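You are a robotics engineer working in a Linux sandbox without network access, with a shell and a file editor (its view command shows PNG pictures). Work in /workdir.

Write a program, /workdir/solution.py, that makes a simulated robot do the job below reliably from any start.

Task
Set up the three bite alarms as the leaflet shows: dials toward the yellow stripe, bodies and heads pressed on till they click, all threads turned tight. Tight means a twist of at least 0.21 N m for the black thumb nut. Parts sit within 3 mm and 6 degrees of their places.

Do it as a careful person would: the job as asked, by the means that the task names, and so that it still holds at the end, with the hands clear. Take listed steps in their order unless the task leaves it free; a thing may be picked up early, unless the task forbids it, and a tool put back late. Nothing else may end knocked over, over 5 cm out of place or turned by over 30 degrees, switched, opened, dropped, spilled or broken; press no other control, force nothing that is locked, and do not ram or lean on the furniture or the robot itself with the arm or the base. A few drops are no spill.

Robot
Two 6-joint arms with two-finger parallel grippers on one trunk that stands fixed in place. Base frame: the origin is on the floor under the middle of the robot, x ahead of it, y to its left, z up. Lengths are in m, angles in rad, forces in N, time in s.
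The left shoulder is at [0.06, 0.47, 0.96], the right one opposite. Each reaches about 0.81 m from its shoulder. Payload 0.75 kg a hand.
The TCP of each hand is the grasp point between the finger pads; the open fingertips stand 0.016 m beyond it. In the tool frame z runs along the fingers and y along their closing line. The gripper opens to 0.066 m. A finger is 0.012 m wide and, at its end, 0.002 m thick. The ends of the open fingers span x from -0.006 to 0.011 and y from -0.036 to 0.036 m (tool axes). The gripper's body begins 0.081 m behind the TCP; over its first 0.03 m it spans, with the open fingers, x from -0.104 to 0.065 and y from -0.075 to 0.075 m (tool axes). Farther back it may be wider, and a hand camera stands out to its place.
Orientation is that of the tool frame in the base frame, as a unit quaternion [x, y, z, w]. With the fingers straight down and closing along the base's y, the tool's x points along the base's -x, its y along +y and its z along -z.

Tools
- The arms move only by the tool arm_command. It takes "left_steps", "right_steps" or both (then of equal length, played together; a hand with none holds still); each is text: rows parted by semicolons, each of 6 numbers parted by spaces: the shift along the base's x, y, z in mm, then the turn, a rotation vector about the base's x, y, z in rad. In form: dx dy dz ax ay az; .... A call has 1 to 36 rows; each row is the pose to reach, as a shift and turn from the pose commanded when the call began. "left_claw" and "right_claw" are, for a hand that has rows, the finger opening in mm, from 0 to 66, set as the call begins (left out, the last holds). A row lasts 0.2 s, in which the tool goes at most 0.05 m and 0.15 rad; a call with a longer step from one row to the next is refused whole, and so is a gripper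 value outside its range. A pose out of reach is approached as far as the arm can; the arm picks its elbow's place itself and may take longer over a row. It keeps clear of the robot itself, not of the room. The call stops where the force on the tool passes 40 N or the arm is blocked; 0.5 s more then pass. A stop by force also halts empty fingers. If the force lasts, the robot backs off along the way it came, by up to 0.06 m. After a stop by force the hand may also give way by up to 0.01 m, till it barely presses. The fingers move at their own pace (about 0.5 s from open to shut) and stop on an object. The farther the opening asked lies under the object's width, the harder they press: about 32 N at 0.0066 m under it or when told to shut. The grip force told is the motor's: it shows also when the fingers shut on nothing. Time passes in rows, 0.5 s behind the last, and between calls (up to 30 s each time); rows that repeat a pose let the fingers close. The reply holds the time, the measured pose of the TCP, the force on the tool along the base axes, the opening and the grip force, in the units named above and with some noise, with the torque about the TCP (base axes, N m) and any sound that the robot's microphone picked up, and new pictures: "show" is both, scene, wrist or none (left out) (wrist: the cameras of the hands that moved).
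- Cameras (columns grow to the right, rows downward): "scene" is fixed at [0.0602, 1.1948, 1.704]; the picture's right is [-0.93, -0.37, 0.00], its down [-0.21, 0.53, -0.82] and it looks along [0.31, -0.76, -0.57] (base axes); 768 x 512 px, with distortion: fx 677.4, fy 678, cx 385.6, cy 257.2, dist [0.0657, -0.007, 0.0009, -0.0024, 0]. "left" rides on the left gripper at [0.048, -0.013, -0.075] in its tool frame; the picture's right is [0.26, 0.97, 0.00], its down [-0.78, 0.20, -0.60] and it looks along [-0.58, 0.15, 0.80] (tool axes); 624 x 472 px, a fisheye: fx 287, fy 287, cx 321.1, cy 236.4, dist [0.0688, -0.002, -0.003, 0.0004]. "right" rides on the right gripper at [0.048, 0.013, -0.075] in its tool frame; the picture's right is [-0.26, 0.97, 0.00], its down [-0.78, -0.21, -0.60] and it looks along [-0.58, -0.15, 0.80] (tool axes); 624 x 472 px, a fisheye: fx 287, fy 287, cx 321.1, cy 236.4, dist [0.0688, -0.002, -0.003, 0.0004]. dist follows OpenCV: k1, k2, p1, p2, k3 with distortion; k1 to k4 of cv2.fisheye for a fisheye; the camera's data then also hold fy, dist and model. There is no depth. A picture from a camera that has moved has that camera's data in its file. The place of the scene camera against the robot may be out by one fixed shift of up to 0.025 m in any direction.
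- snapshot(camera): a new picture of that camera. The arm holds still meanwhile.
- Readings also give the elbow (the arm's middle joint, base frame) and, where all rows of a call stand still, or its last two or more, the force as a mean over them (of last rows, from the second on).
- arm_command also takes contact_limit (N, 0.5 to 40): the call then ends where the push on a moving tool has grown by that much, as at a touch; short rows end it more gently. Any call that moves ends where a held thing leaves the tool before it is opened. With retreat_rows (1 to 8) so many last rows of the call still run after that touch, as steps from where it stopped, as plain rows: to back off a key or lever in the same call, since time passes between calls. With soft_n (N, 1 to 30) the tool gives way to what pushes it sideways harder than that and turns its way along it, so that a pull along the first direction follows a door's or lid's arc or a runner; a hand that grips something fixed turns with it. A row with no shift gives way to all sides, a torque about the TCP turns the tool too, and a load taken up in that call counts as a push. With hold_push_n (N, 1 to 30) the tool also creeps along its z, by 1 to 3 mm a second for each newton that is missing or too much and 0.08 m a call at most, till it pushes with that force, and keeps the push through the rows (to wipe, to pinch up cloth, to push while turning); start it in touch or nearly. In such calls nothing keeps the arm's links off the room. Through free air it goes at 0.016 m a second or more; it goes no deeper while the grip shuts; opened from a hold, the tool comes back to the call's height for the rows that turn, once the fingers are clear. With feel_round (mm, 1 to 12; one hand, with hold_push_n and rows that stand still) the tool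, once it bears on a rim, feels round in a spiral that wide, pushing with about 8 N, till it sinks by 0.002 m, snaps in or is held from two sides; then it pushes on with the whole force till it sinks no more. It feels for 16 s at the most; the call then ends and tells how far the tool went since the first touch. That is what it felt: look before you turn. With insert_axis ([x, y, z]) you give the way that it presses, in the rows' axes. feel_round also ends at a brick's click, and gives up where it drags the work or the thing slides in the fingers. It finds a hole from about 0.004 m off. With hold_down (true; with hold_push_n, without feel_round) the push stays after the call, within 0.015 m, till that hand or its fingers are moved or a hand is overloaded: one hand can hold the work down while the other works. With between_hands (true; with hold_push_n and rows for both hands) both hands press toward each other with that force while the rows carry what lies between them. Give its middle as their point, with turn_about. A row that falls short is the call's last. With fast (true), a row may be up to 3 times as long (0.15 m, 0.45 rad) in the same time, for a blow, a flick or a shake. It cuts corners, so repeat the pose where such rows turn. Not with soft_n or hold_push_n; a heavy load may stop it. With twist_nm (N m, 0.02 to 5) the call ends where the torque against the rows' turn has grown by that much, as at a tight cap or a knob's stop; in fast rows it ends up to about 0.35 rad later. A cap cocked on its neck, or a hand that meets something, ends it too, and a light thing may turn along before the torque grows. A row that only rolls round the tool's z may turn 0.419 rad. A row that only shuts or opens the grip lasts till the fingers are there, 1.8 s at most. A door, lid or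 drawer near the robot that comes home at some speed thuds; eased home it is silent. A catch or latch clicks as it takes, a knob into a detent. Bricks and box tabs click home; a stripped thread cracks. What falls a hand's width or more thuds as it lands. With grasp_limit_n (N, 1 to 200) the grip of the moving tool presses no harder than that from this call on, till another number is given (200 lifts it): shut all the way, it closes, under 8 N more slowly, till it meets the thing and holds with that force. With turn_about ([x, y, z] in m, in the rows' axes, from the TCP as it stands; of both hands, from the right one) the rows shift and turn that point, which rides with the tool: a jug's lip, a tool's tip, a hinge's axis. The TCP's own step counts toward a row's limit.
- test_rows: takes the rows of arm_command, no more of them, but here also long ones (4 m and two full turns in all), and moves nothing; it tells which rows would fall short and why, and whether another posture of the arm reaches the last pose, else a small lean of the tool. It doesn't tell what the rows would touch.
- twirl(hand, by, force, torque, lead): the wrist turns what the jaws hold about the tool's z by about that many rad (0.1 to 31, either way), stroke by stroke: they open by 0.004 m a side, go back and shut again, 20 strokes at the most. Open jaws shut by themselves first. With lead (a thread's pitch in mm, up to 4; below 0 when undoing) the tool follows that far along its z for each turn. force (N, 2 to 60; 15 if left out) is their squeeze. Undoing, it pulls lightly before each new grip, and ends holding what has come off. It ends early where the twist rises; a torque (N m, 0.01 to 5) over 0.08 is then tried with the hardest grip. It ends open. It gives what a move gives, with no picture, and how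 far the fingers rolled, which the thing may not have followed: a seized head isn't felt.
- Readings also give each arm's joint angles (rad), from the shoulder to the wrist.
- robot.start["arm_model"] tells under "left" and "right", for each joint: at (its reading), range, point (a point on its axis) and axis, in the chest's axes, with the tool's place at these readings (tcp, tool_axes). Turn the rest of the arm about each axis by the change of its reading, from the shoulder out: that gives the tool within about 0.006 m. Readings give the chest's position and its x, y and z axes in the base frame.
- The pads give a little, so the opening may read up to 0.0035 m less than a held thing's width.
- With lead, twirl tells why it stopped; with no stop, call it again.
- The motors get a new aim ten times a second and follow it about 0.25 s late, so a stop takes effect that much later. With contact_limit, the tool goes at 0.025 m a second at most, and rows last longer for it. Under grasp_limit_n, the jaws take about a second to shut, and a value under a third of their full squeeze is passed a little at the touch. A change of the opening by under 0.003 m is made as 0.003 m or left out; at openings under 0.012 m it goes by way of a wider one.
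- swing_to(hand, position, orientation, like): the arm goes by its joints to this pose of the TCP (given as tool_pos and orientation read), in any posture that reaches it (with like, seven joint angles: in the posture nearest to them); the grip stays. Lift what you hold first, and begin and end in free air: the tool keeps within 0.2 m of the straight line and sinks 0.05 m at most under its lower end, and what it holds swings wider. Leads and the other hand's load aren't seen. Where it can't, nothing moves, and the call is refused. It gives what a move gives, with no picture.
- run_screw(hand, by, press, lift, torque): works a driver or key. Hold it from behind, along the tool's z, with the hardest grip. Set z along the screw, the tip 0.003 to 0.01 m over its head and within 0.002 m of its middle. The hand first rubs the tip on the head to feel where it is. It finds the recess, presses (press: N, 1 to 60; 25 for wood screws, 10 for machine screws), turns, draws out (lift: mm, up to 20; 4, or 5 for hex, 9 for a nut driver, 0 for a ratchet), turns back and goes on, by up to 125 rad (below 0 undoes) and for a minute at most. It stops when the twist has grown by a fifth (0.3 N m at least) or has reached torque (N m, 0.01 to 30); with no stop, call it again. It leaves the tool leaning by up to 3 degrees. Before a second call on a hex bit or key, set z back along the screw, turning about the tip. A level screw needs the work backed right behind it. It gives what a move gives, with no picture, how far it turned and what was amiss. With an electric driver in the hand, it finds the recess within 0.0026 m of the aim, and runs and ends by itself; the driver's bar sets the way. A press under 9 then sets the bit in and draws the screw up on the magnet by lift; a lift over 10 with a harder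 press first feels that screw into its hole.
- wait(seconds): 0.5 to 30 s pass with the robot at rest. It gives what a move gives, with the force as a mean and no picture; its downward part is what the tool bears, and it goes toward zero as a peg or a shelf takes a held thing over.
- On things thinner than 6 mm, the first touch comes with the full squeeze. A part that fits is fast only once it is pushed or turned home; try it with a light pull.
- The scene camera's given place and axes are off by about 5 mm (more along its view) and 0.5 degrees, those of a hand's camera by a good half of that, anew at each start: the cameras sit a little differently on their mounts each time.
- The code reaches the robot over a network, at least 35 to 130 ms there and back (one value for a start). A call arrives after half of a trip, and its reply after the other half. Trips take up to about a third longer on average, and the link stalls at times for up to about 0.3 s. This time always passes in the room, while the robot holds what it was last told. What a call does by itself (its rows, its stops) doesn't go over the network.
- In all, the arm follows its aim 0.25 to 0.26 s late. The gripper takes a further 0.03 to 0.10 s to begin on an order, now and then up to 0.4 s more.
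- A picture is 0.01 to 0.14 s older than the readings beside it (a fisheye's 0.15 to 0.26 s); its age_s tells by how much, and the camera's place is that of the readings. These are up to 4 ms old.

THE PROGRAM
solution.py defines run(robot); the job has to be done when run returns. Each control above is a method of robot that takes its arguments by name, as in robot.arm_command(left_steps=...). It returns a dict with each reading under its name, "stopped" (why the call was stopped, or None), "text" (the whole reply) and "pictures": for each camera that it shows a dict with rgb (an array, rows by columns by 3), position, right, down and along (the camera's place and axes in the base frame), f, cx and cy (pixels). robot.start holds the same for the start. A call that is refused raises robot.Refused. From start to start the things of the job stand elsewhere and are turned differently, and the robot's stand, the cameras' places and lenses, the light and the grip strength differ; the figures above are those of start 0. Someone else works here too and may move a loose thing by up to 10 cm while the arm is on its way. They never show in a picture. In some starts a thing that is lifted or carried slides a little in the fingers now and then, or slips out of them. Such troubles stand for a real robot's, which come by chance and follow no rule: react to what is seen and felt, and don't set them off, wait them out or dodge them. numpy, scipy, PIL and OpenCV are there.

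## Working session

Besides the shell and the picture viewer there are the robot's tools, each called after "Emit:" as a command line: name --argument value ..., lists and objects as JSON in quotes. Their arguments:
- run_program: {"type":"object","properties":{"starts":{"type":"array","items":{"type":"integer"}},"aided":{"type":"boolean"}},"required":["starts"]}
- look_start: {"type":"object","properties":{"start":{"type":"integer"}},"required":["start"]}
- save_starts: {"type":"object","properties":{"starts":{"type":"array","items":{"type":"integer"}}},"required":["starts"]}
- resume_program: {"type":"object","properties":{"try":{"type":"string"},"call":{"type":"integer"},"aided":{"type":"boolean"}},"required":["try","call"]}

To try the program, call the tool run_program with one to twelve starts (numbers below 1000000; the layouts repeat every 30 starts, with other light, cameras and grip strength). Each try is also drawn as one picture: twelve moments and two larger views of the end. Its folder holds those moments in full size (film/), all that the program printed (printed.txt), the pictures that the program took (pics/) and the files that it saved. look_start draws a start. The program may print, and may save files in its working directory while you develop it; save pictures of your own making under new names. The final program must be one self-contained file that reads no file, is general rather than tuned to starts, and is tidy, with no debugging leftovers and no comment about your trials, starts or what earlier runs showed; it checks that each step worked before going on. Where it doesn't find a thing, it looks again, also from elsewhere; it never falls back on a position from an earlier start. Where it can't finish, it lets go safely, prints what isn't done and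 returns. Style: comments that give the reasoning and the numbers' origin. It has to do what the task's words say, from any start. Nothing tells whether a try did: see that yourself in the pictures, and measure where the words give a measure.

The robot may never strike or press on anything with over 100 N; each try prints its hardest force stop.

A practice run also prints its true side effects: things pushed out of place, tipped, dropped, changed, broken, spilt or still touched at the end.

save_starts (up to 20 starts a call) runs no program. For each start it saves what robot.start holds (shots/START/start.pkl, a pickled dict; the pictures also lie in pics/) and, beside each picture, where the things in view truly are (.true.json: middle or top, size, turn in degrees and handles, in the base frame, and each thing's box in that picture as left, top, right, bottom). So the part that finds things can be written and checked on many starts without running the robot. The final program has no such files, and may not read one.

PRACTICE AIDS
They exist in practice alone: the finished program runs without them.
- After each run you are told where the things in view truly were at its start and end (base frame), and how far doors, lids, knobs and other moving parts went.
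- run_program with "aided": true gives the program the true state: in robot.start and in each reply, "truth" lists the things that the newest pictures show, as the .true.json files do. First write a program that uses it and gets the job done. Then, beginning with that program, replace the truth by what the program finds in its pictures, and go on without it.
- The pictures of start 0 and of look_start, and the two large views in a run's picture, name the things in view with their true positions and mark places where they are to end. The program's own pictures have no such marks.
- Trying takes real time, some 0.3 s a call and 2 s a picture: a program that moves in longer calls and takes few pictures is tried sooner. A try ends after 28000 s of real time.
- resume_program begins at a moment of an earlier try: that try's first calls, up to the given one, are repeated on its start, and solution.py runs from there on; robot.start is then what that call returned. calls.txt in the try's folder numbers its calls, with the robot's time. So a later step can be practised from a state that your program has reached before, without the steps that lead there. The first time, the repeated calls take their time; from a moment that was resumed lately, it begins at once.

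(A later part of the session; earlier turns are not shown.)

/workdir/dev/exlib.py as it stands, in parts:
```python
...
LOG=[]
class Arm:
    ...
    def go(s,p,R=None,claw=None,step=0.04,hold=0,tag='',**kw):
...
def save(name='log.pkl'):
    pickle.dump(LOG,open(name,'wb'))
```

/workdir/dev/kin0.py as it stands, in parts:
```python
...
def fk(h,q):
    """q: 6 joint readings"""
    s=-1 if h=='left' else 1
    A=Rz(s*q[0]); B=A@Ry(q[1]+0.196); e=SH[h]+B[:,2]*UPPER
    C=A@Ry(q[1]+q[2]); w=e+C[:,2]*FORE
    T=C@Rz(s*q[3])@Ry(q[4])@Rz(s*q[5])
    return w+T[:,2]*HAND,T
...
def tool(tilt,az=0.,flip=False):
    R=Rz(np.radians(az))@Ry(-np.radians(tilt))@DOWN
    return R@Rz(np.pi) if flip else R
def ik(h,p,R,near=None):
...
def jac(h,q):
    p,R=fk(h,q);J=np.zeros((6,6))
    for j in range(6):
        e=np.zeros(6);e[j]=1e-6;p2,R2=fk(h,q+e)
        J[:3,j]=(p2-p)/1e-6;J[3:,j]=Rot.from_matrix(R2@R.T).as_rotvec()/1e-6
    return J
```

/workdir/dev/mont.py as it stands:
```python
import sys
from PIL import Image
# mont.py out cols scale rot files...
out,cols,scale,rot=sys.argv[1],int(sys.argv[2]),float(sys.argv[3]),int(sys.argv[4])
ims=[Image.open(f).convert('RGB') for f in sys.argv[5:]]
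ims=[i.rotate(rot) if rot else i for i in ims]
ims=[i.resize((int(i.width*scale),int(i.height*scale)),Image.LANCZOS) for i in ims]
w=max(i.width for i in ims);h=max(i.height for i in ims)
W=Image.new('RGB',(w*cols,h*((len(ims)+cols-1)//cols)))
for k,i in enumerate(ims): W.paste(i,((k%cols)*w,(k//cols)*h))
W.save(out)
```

```bash
cd /workdir/runs/004_start0; grep -v step printed.txt | cut -c1-260 | sed -n '1,34p' | sed 's/  */ /g'; cat > /tmp/t.py <<'EOF'
import sys; sys.path.insert(0,'/workdir/dev')
from camlib import *
exec(open('/workdir/dev/exlib.py').read()); exec(open('/workdir/dev/kin0.py').read())
L=pickle.load(open('/workdir/runs/004_start0/log.pkl','rb'))
np.set_printoptions(suppress=True,linewidth=200)
for l in L[7:62]:
    h=l['h'];r=l['r'];q=np.delete(r[h+'_joint angles'],2)
    qc=ik(h,l['p'],l['R'],q); J=jac(h,q); tau=J.T@np.r_[r[h+'_ft_force'],r[h+'_moment']]
    print(((l['p']-L[7]['p'])*1000).round().astype(int),((r[h+'_tool_pos']-L[7]['p'])*1000).round(1),((qc-q)*1000).round().astype(int),tau.round(1))
EOF
python3 /tmp/t.py | sed 's/  */ /g'
```

```text
left t=2.0 cmd [450. 100. 920.] err [-3.7 1. 1.3] rot [ 0. -0.11 -0.11] F [-13.3, 11.0, -3.7] gap 0.066 None
left t=4.2 cmd [540. 80. 880.] err [-5.7 2.2 -1.4] rot [ 0.02 0.91 -0.38] F [-11.3, 9.1, -0.8] gap 0.066 None
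left t=5.6 cmd [560. 120. 840.] err [-3.3 1.2 0. ] rot [-0.19 0.52 -0.45] F [-14.8, 10.4, -0.1] gap 0.066 None
left t=7.6 cmd [580. 120. 820.] err [-0.7 2.2 1.7] rot [-0.19 -0.13 -0.17] F [-0.1, -0.1, 2.1] gap 0.066 None
left t=9.8 cmd [580. 50. 860.] err [-2.6 2. -3.8] rot [-0.49 0.53 -0.51] F [-15.3, 11.6, 0.5] gap 0.066 None
left t=11.8 cmd [580. 50. 820.] err [1.2 1.7 2.3] rot [-0.67 -0.08 -0.71] F [-0.6, 1.2, 3.1] gap 0.066 None
left t=13.2 cmd [570. 120. 810.] err [ -6.6 -38.8 -12.8] rot [ 0.68 2.43 -7.27] F [-1.5, 1.6, 1.7] gap 0.065 stopped in row 4 (left hand): the force on the tool passed its limit at 61 N (the readings are from after the stop); the commanded pose is now the me
left t=14.8 cmd [590. 50. 900.] err [ -0.6 -38.9 -8.2] rot [-0.11 3.1 -6. ] F [-11.3, 15.4, 0.6] gap 0.063 None
left t=70.3 cmd [460. 100. 860.] err [ -5.5 -37.9 -18.8] rot [-3.67 4.01 -2.64] F [-4.8, 4.1, -4.1] gap 0.063 None
left t=71.7 cmd [460. 90. 800.] err [ 0.2 -37.6 -0.8] rot [-4.93 2.64 -2.52] F [1.2, 0.0, 3.5] gap 0.063 None
left t=73.7 cmd [450. 150. 790.] err [ -3.9 -38.7 -15.6] rot [-2.06 3.84 -4.71] F [7.1, -10.2, -1.3] gap 0.063 None
left t=75.2 cmd [440. 80. 780.] err [ -2.2 -34.7 -5.3] rot [-0.81 3.28 -5.31] F [-4.3, 10.2, 3.6] gap 0.063 None
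left t=76.8 cmd [440. 80. 860.] err [ -8.7 -33.8 -29.4] rot [-0.59 4.43 -4.91] F [2.6, -3.7, -4.0] gap 0.063 None
left t=78.8 cmd [410. 250. 860.] err [ -5.5 -39.2 -15.9] rot [-4.13 3.9 -2.52] F [9.1, -8.0, -3.7] gap 0.063 None
left t=80.4 cmd [410. 250. 835.] err [ -3.7 -38.7 -2.8] rot [-5.45 2.87 -0.55] F [-10.7, 5.5, 1.2] gap 0.063 None
left t=82.0 cmd [372. 250. 835.] err [ -2.3 -38.5 -11.5] rot [-4.36 4.24 -2.52] F [9.0, -5.8, -1.9] gap 0.0628 None
left t=84.3 cmd [330. 250. 840.] err [ -1.9 -38. -8.5] rot [-1.56 3.6 -5.45] F [5.8, -5.9, -4.9] gap 0.063 None
left t=85.7 cmd [335. 250. 790.] err [ 10.5 -50.9 29.4] rot [-2.31 -0.92 -7.53] F [-6.7, 5.7, 36.3] gap 0.0635 None
left t=86.6 cmd [335. 250. 880.] err [ 9.8 -48.7 -59.7] rot [-10.27 -18.26 31.62] F [-1.6, 6.6, 3.6] gap 0.063 stopped in row 2 (left hand): the force on the tool passed its limit at 42 N (the readings are from after the stop); the commanded pose is now the
left t=88.4 cmd [360. 260. 830.] err [ 15. -63.8 -22.7] rot [-23.8 -17.51 35.43] F [-13.1, 7.6, 31.5] gap 0.063 None
left t=91.8 cmd [450. 270. 880.] err [ 3.6 -54.2 -52.2] rot [ 11.13 -22.36 37.05] F [-6.3, 8.0, 1.7] gap 0.063 None
left t=93.2 cmd [500. 275. 790.] err [ 10. -61.1 3.4] rot [ 1.56 -21.58 35.11] F [1.5, -3.5, 2.1] gap 0.0628 stopped in row 5 (left hand): the force on the tool passed its limit at 47 N (the readings are from after the stop); the commanded pose is now th
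left t=95.2 cmd [540. 275. 830.] err [ 8.6 -63.1 5.2] rot [ 18.09 -21.35 31.1 ] F [-11.4, 9.3, 1.5] gap 0.063 None
left t=96.8 cmd [580. 275. 835.] err [ 7. -61.5 4.9] rot [ 25.38 -21.79 25.17] F [-6.9, 4.5, 0.5] gap 0.063 None
left t=100.1 cmd [540. 275. 840.] err [ 4.2 -61.5 -10.6] rot [-15.01 -16.61 33.52] F [8.8, -3.9, -5.7] gap 0.063 None
left t=100.9 cmd [ 400. 350. 1000.] err [ 143.5 -134.9 -168.7] rot [ -9.28 -41.42 -34.28] F [9.5, -4.1, -6.2] gap 0.063 None
right t=104.1 cmd [ 450. -300. 1000.] err [-1. -1.8 -0.2] rot [-0.8 -0.34 -0.23] F [-8.0, -3.8, -3.0] gap 0.066 None
right t=105.8 cmd [ 560. -250. 900.] err [-4.5 -0.8 -0.3] rot [-0.98 0.42 -0.4 ] F [-7.2, -4.7, 1.3] gap 0.066 None
right t=108.0 cmd [ 550. -250. 850.] err [ 0. -1. 4.] rot [-0.35 -0.54 -0.83] F [1.2, -0.1, 4.2] gap 0.066 None
right t=109.2 cmd [ 570. -218. 840.] err [-3.2 -2.8 -1.2] rot [-0.65 -0.03 -0.73] F [-6.0, -5.1, 3.1] gap 0.066 None
right t=111.7 cmd [ 560. -250. 900.] err [ -7.2 -1.6 -22.6] rot [-1.03 1.82 -0.27] F [-1.3, 1.2, -5.6] gap 0.066 None
right t=113.9 cmd [ 500. -260. 785.] err [-0.4 -2. 3.3] rot [-0.49 -0.49 -0.67] F [-0.2, -0.6, 2.3] gap 0.066 None
right t=116.1 cmd [ 529. -260. 785.] err [-4.2 -0.9 1.2] rot [-1.15 -0.23 0. ] F [-10.6, -4.2, 1.9] gap 0.066 None
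right t=117.9 cmd [ 450. -260. 880.] err [ -1.4 -2.7 -12.8] rot [-1.95 1.15 0. ] F [9.7, 4.5, -2.8] gap 0.066 None
[0 0 0] [ -0.6 -38.9 -8.2] [ -16 -107 211 -176 -8 230] [-2.8 0.7 3. 0.2 2.9 -0. ]
[2 0 0] [ 0. -40.1 -9. ] [ -18 -109 212 -176 -12 230] [-1.7 0.9 3.1 0.3 2.8 -0. ]
[4 0 0] [ 0.8 -41. -8.7] [ -21 -110 212 -177 -14 228] [-2.7 0.5 2.9 0.1 3. -0. ]
[6 0 0] [ 2.6 -40.7 -8.9] [ -22 -108 213 -175 -13 229] [-1.8 0.2 2.7 0.2 2.8 -0. ]
[8 0 0] [ 4.3 -40.3 -8.4] [ -21 -107 211 -175 -14 227] [-2.1 0.4 2.9 0.2 2.9 -0. ]
[10 0 0] [ 6.9 -40.8 -9.3] [ -22 -115 222 -179 -19 232] [-2. 0.8 3. 0.2 3. 0. ]
[8 0 0] [ 7. -40.5 -9.8] [ -17 -121 234 -182 -21 234] [ 0.1 -0.8 -0.7 -0.2 -0.4 -0. ]
[6 0 0] [ 5.9 -38.6 -13.7] [ -17 -127 235 -184 -22 236] [ 1.4 -1.1 -2.1 -0.2 -1.7 0. ]
[4 0 0] [ 4. -37.2 -19.7] [ -14 -134 232 -184 -21 234] [ 1.1 -1.2 -2.5 -0.3 -2. 0. ]
[2 0 0] [ 1.4 -37.1 -25.4] [ -15 -139 228 -182 -19 232] [ 2. -0.5 -2.6 -0.1 -2.5 0.1]
[0 0 0] [ -2. -36.4 -32.1] [ -16 -145 220 -180 -15 230] [ 1.7 -0. -2.7 -0.1 -2.7 0.1]
[-2 0 0] [ -4.3 -36.1 -37. ] [ -17 -151 213 -178 -11 225] [ 2.1 1.1 -2.4 -0.1 -3.1 0. ]
[-4 0 0] [ -5.8 -36. -37.2] [ -15 -152 217 -177 -10 226] [ 2.5 1.2 -2.4 -0. -3.2 0. ]
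[-6 0 0] [ -8. -35.7 -36.6] [ -14 -145 206 -175 -7 222] [ 2.5 0.5 -2.8 -0.1 -3.2 0. ]
[-8 0 0] [ -9.4 -36.1 -37. ] [ -14 -149 210 -176 -6 225] [ 1.7 0.8 -2.7 -0.2 -3.1 0. ]
[-10 0 0] [-11.9 -35.3 -36.3] [ -14 -142 198 -171 -3 219] [ 2.2 1. -2.4 -0.1 -2.9 0. ]
[-6 0 0] [-11.1 -37.1 -32.3] [ -19 -129 186 -169 -2 219] [-1.1 2.2 2.3 0.3 1.2 -0. ]
[-2 0 0] [ -7.1 -39.2 -22.6] [ -22 -118 191 -171 -2 218] [-1.8 1.8 2.8 0.3 2. -0.1]
[0 0 0] [ -4.4 -39.8 -17.3] [ -21 -112 194 -171 -3 221] [-1.1 1.2 2.8 0.4 2.2 -0. ]
[0 2 0] [ -3.7 -39. -17.3] [ -22 -119 207 -176 -9 225] [ 1.7 -1.2 -2.1 -0.1 -1.7 0.1]
[0 4 0] [ -4. -36.4 -21.5] [ -22 -125 207 -178 -11 225] [ 1.9 -1. -2.5 -0.2 -2. 0. ]
[0 6 0] [ -4. -34.1 -26. ] [ -23 -130 207 -180 -10 225] [ 1.6 -0.1 -2.4 -0.2 -2.3 0. ]
[0 8 0] [ -4.4 -31. -32.7] [ -22 -136 198 -177 -7 224] [ 2.5 0.2 -2.7 -0.1 -2.8 0. ]
[ 0 10 0] [ -3.5 -29.1 -34.5] [ -21 -142 205 -182 -6 227] [ 2.8 -0.2 -2.9 -0.1 -2.9 0. ]
[0 8 0] [ -3.5 -29.1 -34.2] [ -18 -134 191 -177 -1 222] [ 0.7 1.8 0.6 0.3 -0.4 -0. ]
[0 6 0] [ -2.6 -29.8 -30.4] [ -16 -128 190 -175 -2 221] [-1. 2.3 2.4 0.4 1.2 -0. ]
[0 4 0] [ -2.5 -32.5 -24.7] [ -17 -121 193 -173 -5 221] [-2.1 1.7 2.4 0.2 1.7 -0. ]
[0 2 0] [ -1. -34.3 -19.4] [ -15 -115 196 -174 -6 225] [-1.7 2. 3. 0.4 2.1 -0. ]
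[0 0 0] [ -1. -37. -13.] [ -16 -108 201 -174 -5 224] [-2.8 1.5 3.2 0.2 2.7 -0. ]
[ 0 -2 0] [ -0.8 -39.5 -8.6] [ -15 -104 205 -174 -7 224] [-2. 0.8 3. 0.2 2.8 -0. ]
[ 0 -4 0] [ -0.8 -41. -8.4] [ -15 -104 206 -174 -9 223] [-2.1 1.2 3.3 0.4 2.9 -0. ]
[ 0 -6 0] [ -0.7 -43.4 -8.7] [ -16 -109 215 -174 -11 227] [-2.9 1.2 3.3 0.2 3.1 -0. ]
[ 0 -8 0] [ -0.7 -45.3 -8.1] [ -15 -109 216 -176 -13 228] [-2.6 1.2 3.3 0.2 3.1 -0. ]
[ 0 -10 0] [ -0.6 -47. -8.9] [ -15 -112 222 -174 -14 229] [-2.8 0.7 3. 0.1 3.2 -0. ]
[ 0 -6 0] [ -1.8 -45.9 -13.4] [ -20 -128 237 -181 -24 234] [ 0.8 -1.2 -1.9 -0.2 -1.4 0.1]
[ 0 -2 0] [ -3.5 -41.9 -26.9] [ -20 -141 226 -183 -17 231] [ 1.7 -0.4 -2.5 -0.2 -2.4 0. ]
[0 0 0] [ -4.6 -39. -33.9] [ -21 -147 218 -180 -15 230] [ 3.1 -0.1 -2.9 -0. -3.2 0.1]
[0 0 2] [ -4.5 -38.9 -33.7] [ -21 -150 217 -177 -13 225] [ 2.1 1.3 -1.6 0.1 -2.6 0. ]
[0 0 4] [ -4.5 -38.8 -33.5] [ -21 -151 215 -174 -11 225] [ 1.9 1.7 -0.9 0.1 -2.1 -0. ]
[0 0 6] [ -4.5 -38.9 -33.4] [ -21 -153 211 -173 -8 222] [ 2. 2.4 -0.5 0.3 -2. -0. ]
[0 0 8] [ -4.7 -38.7 -32.4] [ -21 -154 209 -173 -8 221] [ 1.8 2.1 -0.1 0.3 -1.6 -0. ]
[ 0 0 10] [ -4.8 -38.4 -29.6] [ -21 -152 209 -171 -9 219] [ 1.8 2.1 -0.3 0.2 -1.7 -0.1]
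[0 0 8] [ -4.7 -38.3 -29.1] [ -21 -149 209 -174 -12 224] [ 1.7 1.5 -1. 0.1 -2. -0. ]
[0 0 6] [ -4.5 -38.5 -28.7] [ -21 -146 213 -178 -14 227] [ 0.3 1.5 0.1 0.2 -0.8 0. ]
[0 0 4] [ -4.4 -38.4 -28.4] [ -21 -142 215 -180 -17 227] [ 0.8 1.5 -0.2 0.2 -1. 0. ]
[0 0 2] [ -4.2 -38.4 -27.9] [ -20 -139 215 -182 -19 230] [ 1.4 1.1 -0.5 0.2 -1.1 0. ]
[0 0 0] [ -3.8 -38.5 -28.2] [ -20 -136 211 -178 -12 226] [ 1.5 -0.1 -2.5 -0.2 -2.5 0.1]
[ 0 0 -2] [ -3.7 -38.5 -28. ] [ -20 -134 213 -180 -13 229] [ 1.6 -0.1 -1.4 0. -1.4 0. ]
[ 0 0 -4] [ -3.3 -38.8 -27.7] [ -20 -130 214 -181 -13 231] [ 1.7 -0.4 -1.6 0. -1.5 0. ]
[ 0 0 -6] [ -3. -39.1 -28. ] [ -20 -127 213 -180 -8 229] [ 1.7 -0. -2.1 -0.1 -2.1 0. ]
[ 0 0 -8] [ -2.9 -39.4 -27.8] [ -20 -124 212 -180 -10 229] [ 1.2 -1.1 -2. -0.2 -1.5 0. ]
[ 0 0 -10] [ -2.6 -39.4 -27.6] [ -20 -121 214 -180 -10 230] [ 1.4 -1. -1.9 -0.1 -1.5 0. ]
[ 0 0 -6] [ -2.8 -38.7 -28.7] [ -20 -127 207 -173 -5 220] [ 1.7 -0.7 -1.9 -0.1 -1.7 0. ]
[ 0 0 -2] [ -3.3 -38.7 -29.2] [ -20 -133 204 -171 -3 221] [ 0.8 0.9 -0.1 0.1 -0.8 -0. ]
[0 0 0] [ -3.7 -38.3 -29.5] [ -20 -135 202 -171 -1 221] [-0. 1.8 0.2 0. -0.9 -0. ]
```

```bash
cd /workdir/runs/004_start0; grep -m1 stopped printed.txt | cut -c150-; grep 't=100.9' printed.txt; cat > /tmp/t.py <<'EOF'
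import sys; sys.path.insert(0,'/workdir/dev')
from camlib import *
exec(open('/workdir/dev/exlib.py').read()); exec(open('/workdir/dev/kin0.py').read())
L=pickle.load(open('/workdir/runs/004_start0/log.pkl','rb'))
np.set_printoptions(suppress=True,linewidth=200)
print([l['r']['text'][:400] for l in L if l['r']['clock']>100 and l['r']['clock']<101])
r=L[6]['r'];p0=np.array(r['left_tool_pos']);R0=Rot.from_quat(r['left_orientation']).as_matrix()
for l in L[7:62]:
    h=l['h'];r=l['r'];q=ik(h,r[h+'_tool_pos'],Rot.from_quat(r[h+'_orientation']).as_matrix(),np.delete(r[h+'_joint angles'],2))
    qc=ik(h,l['p']-L[6]['p']+p0,R0,q)
    if l is L[7]: q0=q
    print(((qc-q0)*1000).round().astype(int),((qc-q)*1000).round().astype(int),end=' | ')
EOF
python3 /tmp/t.py | sed 's/  */ /g'; ls pics | grep png | tr '\n' ' '; ls film | tr '\n' ' '
```

```text
e on the tool passed its limit at 61 N (the readings are from after the stop); the commanded pose is now the measured one
left  t=100.9 cmd [ 400.  350. 1000.] err [ 143.5 -134.9 -168.7] rot [ -9.28 -41.42 -34.28] F [9.5, -4.1, -6.2] gap 0.063 None
['clock: 100.1\nleft_tool_pos: [0.5442, 0.2135, 0.8294]\nleft_orientation: [0.295, 0.886, -0.076, 0.349]\nleft_ft_force: [8.8, -3.9, -5.7]\nleft_mean force: [9.17, -4.38, -5.37]\nleft_moment: [0.04, 0.01, -0.07]\nleft_finger_gap: 0.063\nleft_grasp_force: 0.0\nleft_joint angles: [0.471, 0.525, 0.0, 1.827, 0.621, 0.073, -0.775]\nleft_elbow: [0.2399, 0.378, 1.19]\nright_tool_pos: [0.3413, -0.7016, 1.056]\nright_o', "clock: 100.9\nleft_tool_pos: [0.5435, 0.2151, 0.8313]\nleft_orientation: [0.288, 0.889, -0.078, 0.348]\nleft_ft_force: [9.5, -4.1, -6.2]\nleft_moment: [-0.06, 0.1, -0.02]\nleft_finger_gap: 0.063\nleft_grasp_force: 0.0\nleft_joint angles: [0.469, 0.518, 0.0, 1.833, 0.585, 0.073, -0.724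]\nleft_elbow: [0.2388, 0.3791, 1.191]\nleft hand out of reach, approached as far as the arm can: row 1 (row 1: the arm can'"]
[ 7 -26 73 -46 -38 37] [ 7 -26 73 -46 -38 37] | [ 4 -20 60 -40 -36 28] [ 4 -28 75 -44 -40 33] | [ 2 -13 46 -34 -34 18] [ 2 -28 74 -43 -42 33] | [ -1 -6 32 -28 -31 9] [ 2 -27 71 -42 -41 31] | [ -4 2 18 -22 -28 -1] [ 2 -21 63 -41 -36 30] | [ -6 9 3 -15 -26 -11] [ 2 -31 79 -42 -43 33] | [ -4 2 18 -22 -28 -1] [ 4 -39 94 -47 -47 38] | [ -1 -6 32 -28 -31 9] [ 8 -44 93 -53 -48 40] | [ 2 -13 46 -34 -34 18] [ 9 -51 91 -52 -48 41] | [ 4 -20 60 -40 -36 28] [ 8 -61 92 -50 -50 37] | [ 7 -26 73 -46 -38 37] [ 7 -65 83 -49 -47 34] | [ 10 -33 87 -52 -40 47] [ 7 -73 84 -49 -47 36] | [ 13 -40 99 -58 -42 56] [ 8 -74 85 -50 -46 38] | [ 15 -46 112 -64 -44 65] [ 8 -70 79 -49 -45 36] | [ 18 -52 124 -70 -46 74] [ 8 -74 85 -51 -45 39] | [ 21 -58 136 -75 -47 83] [ 8 -68 75 -49 -43 34] | [ 15 -46 112 -64 -44 65] [ 4 -52 57 -45 -36 32] | [ 10 -33 87 -52 -40 47] [ 2 -39 57 -42 -35 27] | [ 7 -26 73 -46 -38 37] [ 2 -33 61 -44 -36 30] | [ 5 -34 89 -51 -45 44] [ 1 -42 79 -49 -45 37] | [ 3 -42 104 -57 -51 50] [ 1 -47 77 -49 -44 35] | [ 0 -50 119 -62 -58 56] [ 1 -55 79 -51 -46 35] | [ -2 -57 134 -67 -64 62] [ 2 -62 75 -51 -43 35] | [ -4 -65 148 -72 -70 68] [ 3 -69 83 -55 -45 40] | [ -2 -57 134 -67 -64 62] [ 5 -62 69 -50 -39 35] | [ 0 -50 119 -62 -58 56] [ 7 -52 61 -43 -36 29] | [ 3 -42 104 -57 -51 50] [ 6 -46 65 -44 -40 30] | [ 5 -34 89 -51 -45 44] [ 9 -38 65 -44 -36 33] | [ 7 -26 73 -46 -38 37] [ 9 -27 60 -42 -33 29] | [ 9 -18 57 -41 -31 31] [ 8 -23 66 -45 -37 31] | [ 12 -10 41 -36 -25 24] [ 9 -21 64 -45 -37 31] | [ 14 -1 24 -31 -18 17] [ 9 -25 70 -46 -39 33] | [ 16 8 6 -25 -10 10] [ 9 -23 67 -41 -37 31] | [ 18 17 -12 -20 -3 3] [ 8 -26 71 -40 -40 29] | [ 14 -1 24 -31 -18 17] [ 4 -45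 96 -51 -53 39] | [ 9 -18 57 -41 -31 31] [ 2 -61 89 -50 -48 36] | [ 7 -26 73 -46 -38 37] [ 2 -68 84 -52 -47 39] | [ 7 -29 72 -43 -35 33] [ 2 -70 82 -49 -44 35] | [ 7 -32 70 -40 -33 28] [ 3 -71 78 -46 -40 32] | [ 7 -34 68 -36 -30 23] [ 3 -76 81 -47 -41 34] | [ 7 -37 66 -33 -27 18] [ 3 -75 77 -45 -39 31] | [ 7 -39 64 -30 -24 13] [ 3 -70 70 -43 -35 28] | [ 7 -37 66 -33 -27 18] [ 3 -68 73 -44 -40 32] | [ 7 -34 68 -36 -30 23] [ 3 -67 78 -48 -44 35] | [ 7 -32 70 -40 -33 28] [ 2 -65 81 -49 -49 34] | [ 7 -29 72 -43 -35 33] [ 3 -60 78 -48 -47 34] | [ 7 -26 73 -46 -38 37] [ 4 -56 76 -49 -43 35] | [ 7 -24 75 -50 -41 42] [ 3 -53 77 -48 -46 34] | [ 7 -21 77 -53 -44 47] [ 4 -49 75 -50 -42 38] | [ 7 -18 78 -56 -46 51] [ 4 -48 78 -49 -43 35] | [ 7 -16 80 -60 -49 56] [ 3 -44 76 -47 -42 33] | [ 7 -13 81 -63 -52 61] [ 4 -41 77 -50 -43 35] | [ 7 -18 78 -56 -46 51] [ 4 -47 71 -41 -38 26] | [ 7 -24 75 -50 -41 42] [ 4 -52 70 -45 -35 31] | [ 7 -26 73 -46 -38 37] [ 4 -53 63 -39 -32 25] | 000_left.png 000_right.png 000_scene.png 001_left.png 002_left.png 003_left.png 005_left.png 006_left.png 007_left.png 009_left.png 010_left.png 074_left.png 076_left.png 077_left.png 078_left.png 081_left.png 082_left.png 083_left.png 086_left.png 088_left.png 091_left.png 092_left.png 094_left.png 095_left.png 098_right.png 099_right.png 100_right.png 102_right.png 103_right.png 104_right.png 106_right.png 108_right.png 109_right.png 112_right.png 113_right.png 114_right.png 116_right.png 117_right.png 118_right.png 119_right.png 121_right.png 122_right.png 123_left.png 124_left.png 125_left.png 127_left.png 128_left.png 129_left.png 00_0s.png 01_12s.png 02_23s.png 03_40s.png 04_52s.png 05_64s.png 06_77s.png 07_88s.png 08_101s.png 09_122s.png 10_138s.png 11_152s.png 
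```

```bash
cd /workdir; cat >> dev/kin0.py <<'EOF'
def joints(A):
    r=A.last;h=A.h
    return np.delete(r[h+'_joint angles'],2)
def jrows(A,qs,tag='',**kw):
    rows=[]
    for q in qs:
        p,R=fk(A.h,q); rows.append(np.r_[(p-A.p)*1000,Rot.from_matrix(R@A.R.T).as_rotvec()])
    r=A.r.arm_command(**{A.h+'_steps':';'.join(' '.join('%.4f'%v for v in x) for x in rows)},**kw)
    A.last=r;A.p,A.R=p,R
    if r['stopped'] or 'reach' in r['text']: print('!!',r['stopped'],r['text'][-300:])
    LOG.append(dict(h=A.h,tag=tag,p=p,R=R,r=r,qs=qs))
    return r
EOF
cat > dev/ex3.py <<'EOF'
def run(robot):
    L=Arm(robot,'left')
    rng=np.random.default_rng(0)
    for p,T in [([0.45,0.3,0.92],tool(0)),([0.58,0.06,0.93],tool(55))]:
        L.go(p,T,hold=2)
        q0=ik('left',p,T,joints(L))
        for j in range(6):
            for d in [1,2,3,4,3,2,1,0,-1,-2,-3,-4,-3,-2,-1,0]:
                q=q0.copy();q[j]+=d*0.01;jrows(L,[q,q],tag='j%d'%j)
        for k in range(6):
            r=robot.wait(seconds=2);LOG.append(dict(h='left',tag='wait',p=L.p,R=L.R,r=r,qs=[q0]))
        for k in range(10):
            q1=q0+rng.normal(size=6)*0.025
            jrows(L,[(q0+q1)/2,q1,q1],tag='away')
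            amp=np.array([0.008,0.025,0.025,0.01,0.015,0.008])*[1,-1,1,1,1,1]
            seq=[(q0+q1)/2,q0]
            n=[4,8][k%2]
            for i in range(n): seq+=[q0+amp*(-1)**i*(1-i/n)]*2
            jrows(L,seq+[q0,q0],tag='dith%d'%n)
    save()
EOF
cat dev/exlib.py dev/kin0.py dev/ex3.py > solution.py; cd runs/004_start0/pics;  python3 /workdir/dev/mont.py /tmp/a.png 3 1 180 003_left.png 007_left.png 009_left.png 100_right.png 102_right.png 104_right.png
```

```text
(no output)
```

Emit:
run_program --starts '[0,1]'

```text
start 0: the program ran to its end; ended at 323 s after 246 calls; force stops 0; side effects: none; picture: runs/005_start0/film.png
truly, at the start (base frame, m): square post middle [0.61, -0.218, 0.81], turned -90.0 degrees; square post middle [0.61, -0.282, 0.81], turned -90.0 degrees; buzz bar middle [0.456, 0.081, 0.754], turned -90.0 degrees; alarm battery middle [0.384, -0.256, 0.764], turned -110.0 degrees; alarm battery middle [0.646, -0.279, 0.764], turned -81.0 degrees; alarm battery middle [0.617, -0.39, 0.764], turned -111.0 degrees; black thumb nut middle [0.34, -0.107, 0.748], turned -102.0 degrees; black thumb nut middle [0.529, -0.26, 0.748], turned -106.0 degrees; red alarm body middle [0.459, 0.381, 0.773], turned -72.0 degrees; red alarm head middle [0.577, 0.453, 0.77], turned -70.0 degrees; green alarm body middle [0.469, 0.481, 0.773], turned -116.0 degrees; green alarm head middle [0.541, 0.275, 0.77], turned -89.0 degrees; blue alarm body middle [0.372, 0.25, 0.773], turned -97.0 degrees; blue alarm head middle [0.531, 0.347, 0.77], turned -122.0 degrees
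truly, at the end (base frame, m): square post middle [0.61, -0.282, 0.81], turned -90.0 degrees; buzz bar middle [0.456, 0.081, 0.754], turned -90.0 degrees; alarm battery middle [0.384, -0.256, 0.764], turned -110.0 degrees; black thumb nut middle [0.34, -0.107, 0.748], turned -102.0 degrees; black thumb nut middle [0.529, -0.26, 0.748], turned -106.0 degrees; red alarm body middle [0.459, 0.381, 0.773], turned -72.0 degrees; red alarm head middle [0.577, 0.453, 0.77], turned -70.0 degrees; green alarm body middle [0.469, 0.481, 0.773], turned -116.0 degrees; green alarm head middle [0.541, 0.275, 0.77], turned -89.0 degrees; blue alarm body middle [0.372, 0.25, 0.773], turned -97.0 degrees; blue alarm head middle [0.531, 0.347, 0.77], turned -122.0 degrees; leaflet middle [0.746, 0.458, 0.873], turned -91.0 degrees
left  t=2.2 cmd [450. 300. 920.] err [-0.5 -1.2  7.8] rot [-0.46 -0.46 -0.11] F [-1.3, -0.6, 2.5] gap 0.066 None
left  t=163.9 cmd [580.  60. 930.] err [-2.7  2.  -3.8] rot [ 0.22  0.33 -0.66] F [-8.5, 11.0, 0.0] gap 0.066 None

start 1: the program ran to its end; ended at 331 s after 246 calls; force stops 0; side effects: none; picture: runs/005_start1/film.png
truly, at the start (base frame, m): square post middle [0.61, -0.218, 0.81], turned -90.0 degrees; square post middle [0.61, -0.282, 0.81], turned -90.0 degrees; buzz bar middle [0.426, 0.062, 0.754], turned -73.0 degrees; alarm battery middle [0.42, -0.248, 0.764], turned -60.0 degrees; alarm battery middle [0.41, -0.305, 0.764], turned -56.0 degrees; alarm battery middle [0.505, -0.411, 0.764], turned -74.0 degrees; black thumb nut middle [0.395, -0.181, 0.748], turned -119.0 degrees; black thumb nut middle [0.453, -0.15, 0.748], turned -96.0 degrees; red alarm body middle [0.382, 0.277, 0.773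], turned -122.0 degrees; red alarm head middle [0.466, 0.475, 0.77], turned -102.0 degrees; green alarm body middle [0.352, 0.403, 0.773], turned -113.0 degrees; green alarm head middle [0.678, 0.197, 0.77], turned -123.0 degrees; blue alarm body middle [0.574, 0.226, 0.773], turned -76.0 degrees; blue alarm head middle [0.562, 0.413, 0.77], turned -73.0 degrees
truly, at the end (base frame, m): square post middle [0.61, -0.218, 0.81], turned -90.0 degrees; square post middle [0.61, -0.282, 0.81], turned -90.0 degrees; buzz bar middle [0.426, 0.062, 0.754], turned -73.0 degrees; alarm battery middle [0.42, -0.248, 0.764], turned -60.0 degrees; alarm battery middle [0.41, -0.305, 0.764], turned -56.0 degrees; alarm battery middle [0.505, -0.411, 0.764], turned -74.0 degrees; black thumb nut middle [0.395, -0.181, 0.748], turned -119.0 degrees; black thumb nut middle [0.453, -0.15, 0.748], turned -96.0 degrees; red alarm body middle [0.382, 0.277, 0.773], turned -122.0 degrees; red alarm head middle [0.466, 0.475, 0.77], turned -102.0 degrees; green alarm body middle [0.352, 0.403, 0.773], turned -113.0 degrees; green alarm head middle [0.678, 0.197, 0.77], turned -123.0 degrees; blue alarm body middle [0.574, 0.226, 0.773], turned -76.0 degrees; blue alarm head middle [0.562, 0.413, 0.77], turned -73.0 degrees
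left  t=2.4 cmd [450. 300. 920.] err [-0.3 -0.9  9.2] rot [-0.69 -0.57 -0.11] F [0.3, -1.2, 3.7] gap 0.066 None
left  t=168.1 cmd [580.  60. 930.] err [-0.2  4.5 -0.5] rot [ 0.11  0.38 -0.46] F [-8.3, 9.9, 0.6] gap 0.066 None
```

View /tmp/a.png

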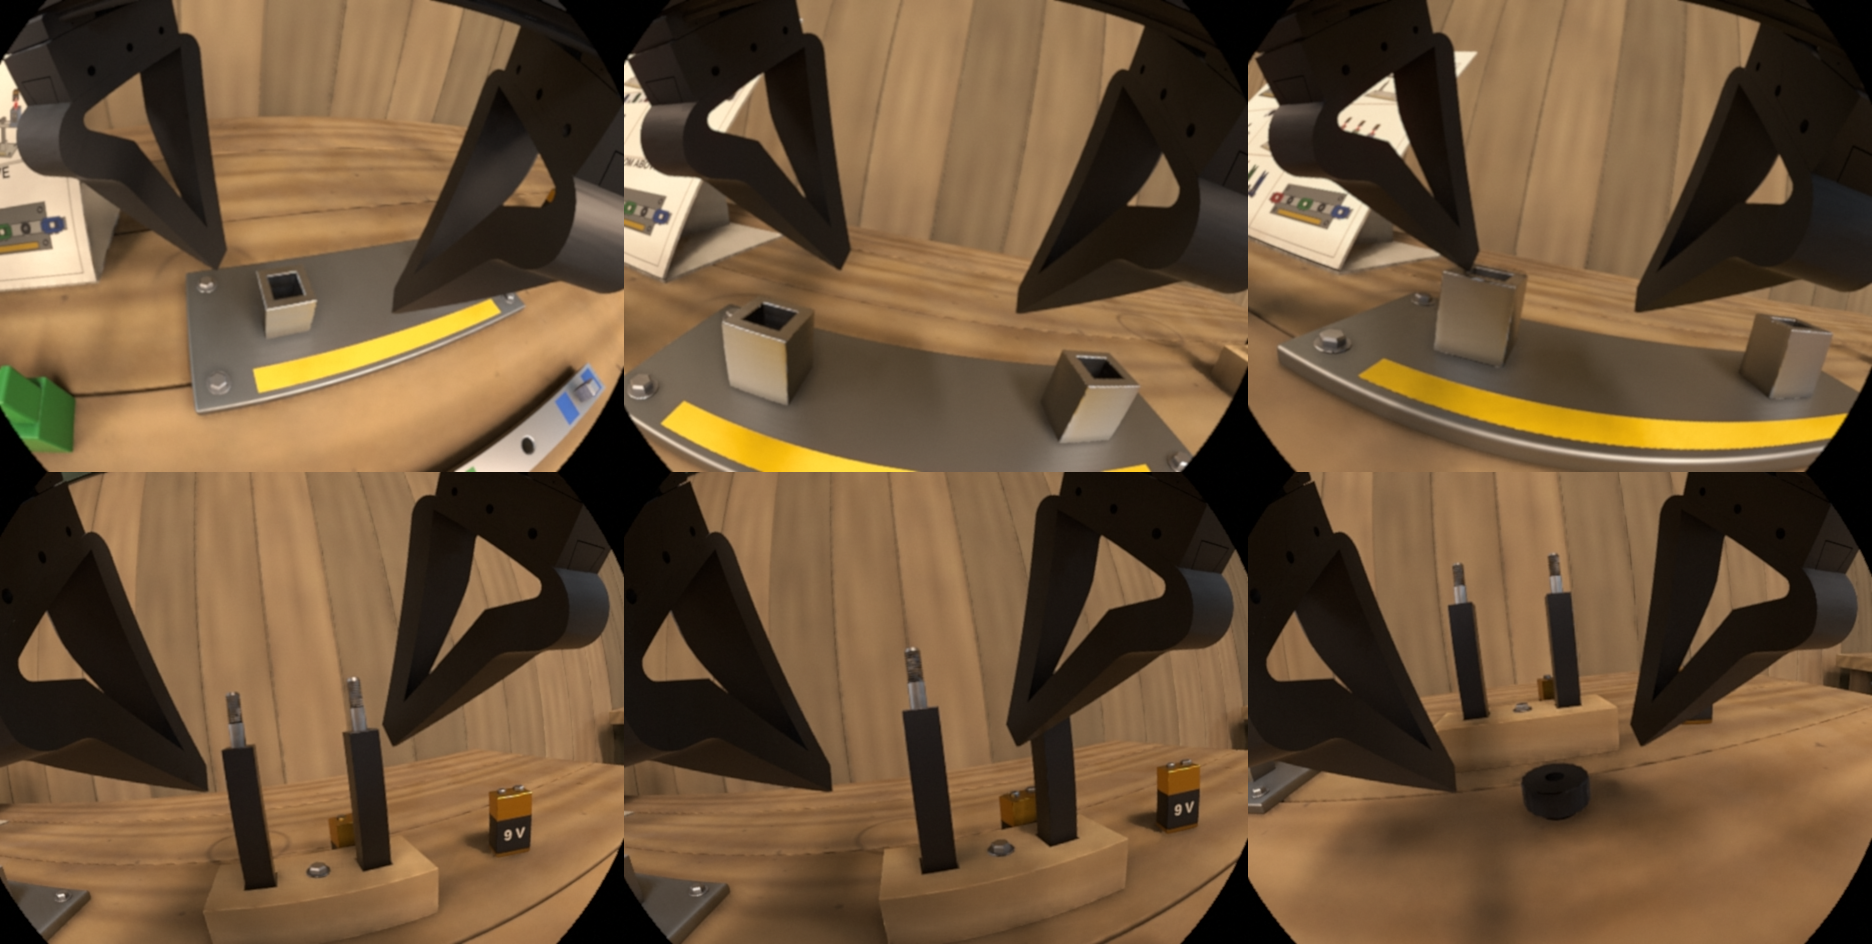

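```bash
cd /workdir; cat > /tmp/t.py <<'EOF'
import sys; sys.path.insert(0,'/workdir/dev')
from camlib import *
exec(open('/workdir/dev/exlib.py').read()); exec(open('/workdir/dev/kin0.py').read())
np.set_printoptions(suppress=True,linewidth=250)
for st in [0,1]:
  L=pickle.load(open(f'/workdir/runs/005_start{st}/log.pkl','rb'))
  i=0
  while i<len(L):
    l=L[i]; t=l['tag']
    def e(l): return ((np.delete(l['r']['left_joint angles'],2)-l['qs'][-1])*1000).round().astype(int)
    if t[:1]=='j':
        j=int(t[1]); print(t,[int(e(x)[j]) for x in L[i:i+16]],'dt %.1f'%((L[i+15]['r']['clock']-l['r']['clock'])/15)); i+=16; continue
    if t=='wait' and st==0: print(t,e(l),end=' ')
    if t[:4]=='dith' and st==0: print(t,e(l),((l['r']['left_tool_pos']-l['p'])*1000).round(1),end=' ;')
    i+=1
  print()
EOF
python3 /tmp/t.py | sed 's/  */ /g'
```

```text
j0 [-7, -7, -6, -8, 1, -3, 1, 1, -3, 0, -1, -1, -6, -7, -8, -8] dt 1.0
j1 [-21, -20, -20, -23, -13, -3, 7, 16, 22, 20, 18, 22, 7, -4, -13, -18] dt 1.0
j2 [-1, -9, 2, 2, 12, 15, 15, 13, 12, 13, 11, 11, 1, -4, -2, 2] dt 1.0
j3 [2, 3, 3, 2, 12, 11, 9, 9, 17, 8, 13, 12, 11, 11, 12, 2] dt 1.0
j4 [-6, -4, -2, 0, 8, -1, 6, -3, 3, 6, 4, 7, -5, -3, -7, -5] dt 1.0
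j5 [-11, -9, -13, -8, -5, 0, -4, -4, -7, -2, -4, -3, -9, -12, -8, -13] dt 1.0
wait [ -3 -9 9 9 -7 -13] wait [ -3 -9 11 9 -7 -13] wait [ -3 -9 11 9 -7 -13] wait [ -3 -9 13 9 -7 -13] wait [ -3 -9 13 9 -7 -13] wait [ -4 -9 13 9 -7 -13] dith4 [-4 -2 7 9 2 -6] [-2.3 1. -1.5] ;dith8 [-3 0 7 7 0 -1] [-2.4 0.5 -2.4] ;dith4 [ -3 0 4 9 4 -11] [-2.3 0.5 -2. ] ;dith8 [-3 0 2 9 2 -8] [-1.4 -0.1 -0.7] ;dith4 [ -3 -4 11 9 -3 -11] [-2.5 0.6 -1.6] ;dith8 [-3 -2 11 5 0 -3] [-2.8 2. -2.6] ;dith4 [-1 -4 13 5 -5 -4] [-3.1 0.3 -2.6] ;dith8 [-4 -2 11 7 -3 -6] [-2.7 1.4 -2.5] ;dith4 [-3 2 6 9 2 -8] [-2.2 0.3 -3. ] ;dith8 [-1 3 7 7 0 -4] [-2.9 0.3 -4.1] ;j0 [-3, -2, -4, -3, 2, 1, 1, 2, 1, -1, 1, 2, -3, -2, -2, -5] dt 1.0
j1 [-14, -12, -20, -19, -9, 2, 11, 21, 31, 37, 40, 36, 26, 16, 6, -4] dt 1.0
j2 [14, 15, 7, 18, 26, 34, 25, 30, 33, 37, 26, 35, 23, 20, 17, 10] dt 1.0
j3 [-19, -8, -10, -20, -10, -3, -11, -2, -8, 0, -5, 5, -7, -7, -5, -15] dt 1.0
j4 [-25, -24, -25, -23, -12, -8, -7, -11, -3, -9, -7, -4, -18, -19, -20, -25] dt 1.0
j5 [2, -1, -2, -5, 5, 15, 6, 5, 12, 18, 7, 12, 9, 4, 1, 2] dt 1.0
wait [ -2 1 24 -9 -16 2] wait [ -2 1 24 -9 -16 2] wait [ -2 3 24 -9 -16 2] wait [ -2 3 24 -9 -16 2] wait [ -2 3 24 -9 -18 2] wait [ -2 3 23 -9 -18 4] dith4 [ -2 3 26 -9 -18 5] [-1.2 1.8 -9.5] ;dith8 [ -2 8 24 -9 -18 7] [ -1.5 1.6 -12.9] ;dith4 [ -2 7 28 -11 -18 7] [ -1.6 2.2 -13.9] ;dith8 [ -2 10 31 -11 -18 7] [ -2.2 2.6 -16.2] ;dith4 [ 0 10 28 -9 -18 9] [ -2.6 1.4 -15.4] ;dith8 [ -2 12 26 -11 -18 9] [ -1.6 2.1 -16. ] ;dith4 [ 0 10 23 -8 -16 5] [ -2.4 0.7 -14.2] ;dith8 [ 0 7 26 -9 -15 9] [ -2.1 1.6 -12.8] ;dith4 [ 0 7 37 -13 -20 10] [ -3.9 1.9 -16.1] ;dith8 [ -2 5 19 -9 -16 5] [-1.2 0.9 -8.9] ;
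j0 [-11, -9, -6, -6, -1, 2, -2, -3, -3, 0, -1, -1, -9, -5, -8, -8] dt 1.0
j1 [-22, -22, -25, -23, -11, -1, 9, 16, 19, 18, 18, 14, 4, -6, -16, -21] dt 1.0
j2 [3, 0, -3, -5, 5, 15, 18, 20, 17, 19, 16, 19, 9, 5, 2, 9] dt 1.0
j3 [7, 10, 7, 4, 12, 11, 13, 14, 13, 15, 16, 14, 4, 8, 7, 9] dt 1.0
j4 [-6, -3, 1, -9, 1, 4, 6, 7, 8, 10, 11, 0, -7, -1, -6, 2] dt 1.0
j5 [-21, -19, -17, -16, -6, -7, -6, -11, -10, -11, -7, -6, -16, -17, -14, -18] dt 1.0
j0 [-6, -8, -7, -8, 2, 3, 1, 0, 1, -1, 1, 0, -5, -6, -7, -5] dt 1.0
j1 [-17, -20, -18, -19, -9, 2, 11, 21, 27, 34, 30, 33, 23, 11, 1, -9] dt 1.0
j2 [18, 25, 15, 18, 26, 27, 32, 37, 41, 37, 32, 36, 26, 23, 22, 23] dt 1.0
j3 [-9, -8, -11, -9, -1, -3, -5, -8, -1, -2, -2, 1, -4, -10, -6, -13] dt 1.0
j4 [-25, -26, -27, -22, -13, -10, -14, -11, -15, -14, -14, -11, -21, -21, -20, -20] dt 1.0
j5 [6, -4, 1, 2, 12, 8, 7, 4, -2, 8, 4, -7, -3, -3, -4, -3] dt 1.0
```

```bash
cd /workdir
cat > dev/zoom.py <<'EOF'
import numpy as np, cv2
def zoom(rgb,x0,y0,x1,y1,s,grid=20,gamma=1.0):
    a=(255*(rgb[y0:y1,x0:x1]/255.)**gamma).astype(np.uint8)
    a=cv2.resize(a,None,fx=s,fy=s,interpolation=cv2.INTER_CUBIC)
    if grid:
        for x in range(-(-x0//grid)*grid,x1,grid):
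            X=int((x-x0+.5)*s)
            cv2.putText(a,str(x),(X-10,10),0,0.33,(255,255,0),1)
            for y in range(-(-y0//grid)*grid,y1,grid): cv2.circle(a,(X,int((y-y0+.5)*s)),1,(0,255,255),-1)
        for y in range(-(-y0//grid)*grid,y1,grid): cv2.putText(a,str(y),(0,int((y-y0+.5)*s)+4),0,0.33,(255,255,0),1)
    return a
EOF
cat > /tmp/t.py <<'EOF'
import sys; sys.path.insert(0,'/workdir/dev')
from camlib import *; from zoom import zoom
from PIL import Image
P='/workdir/runs/004_start0/pics/'
a=[zoom(np.array(Image.open(P+f))[...,:3],0,120,624,472,2,20,0.55) for f in ['116_right.png','119_right.png']]
save('/tmp/a.png',np.vstack(a))
EOF
python3 /tmp/t.py
```

```text
(no output)
```

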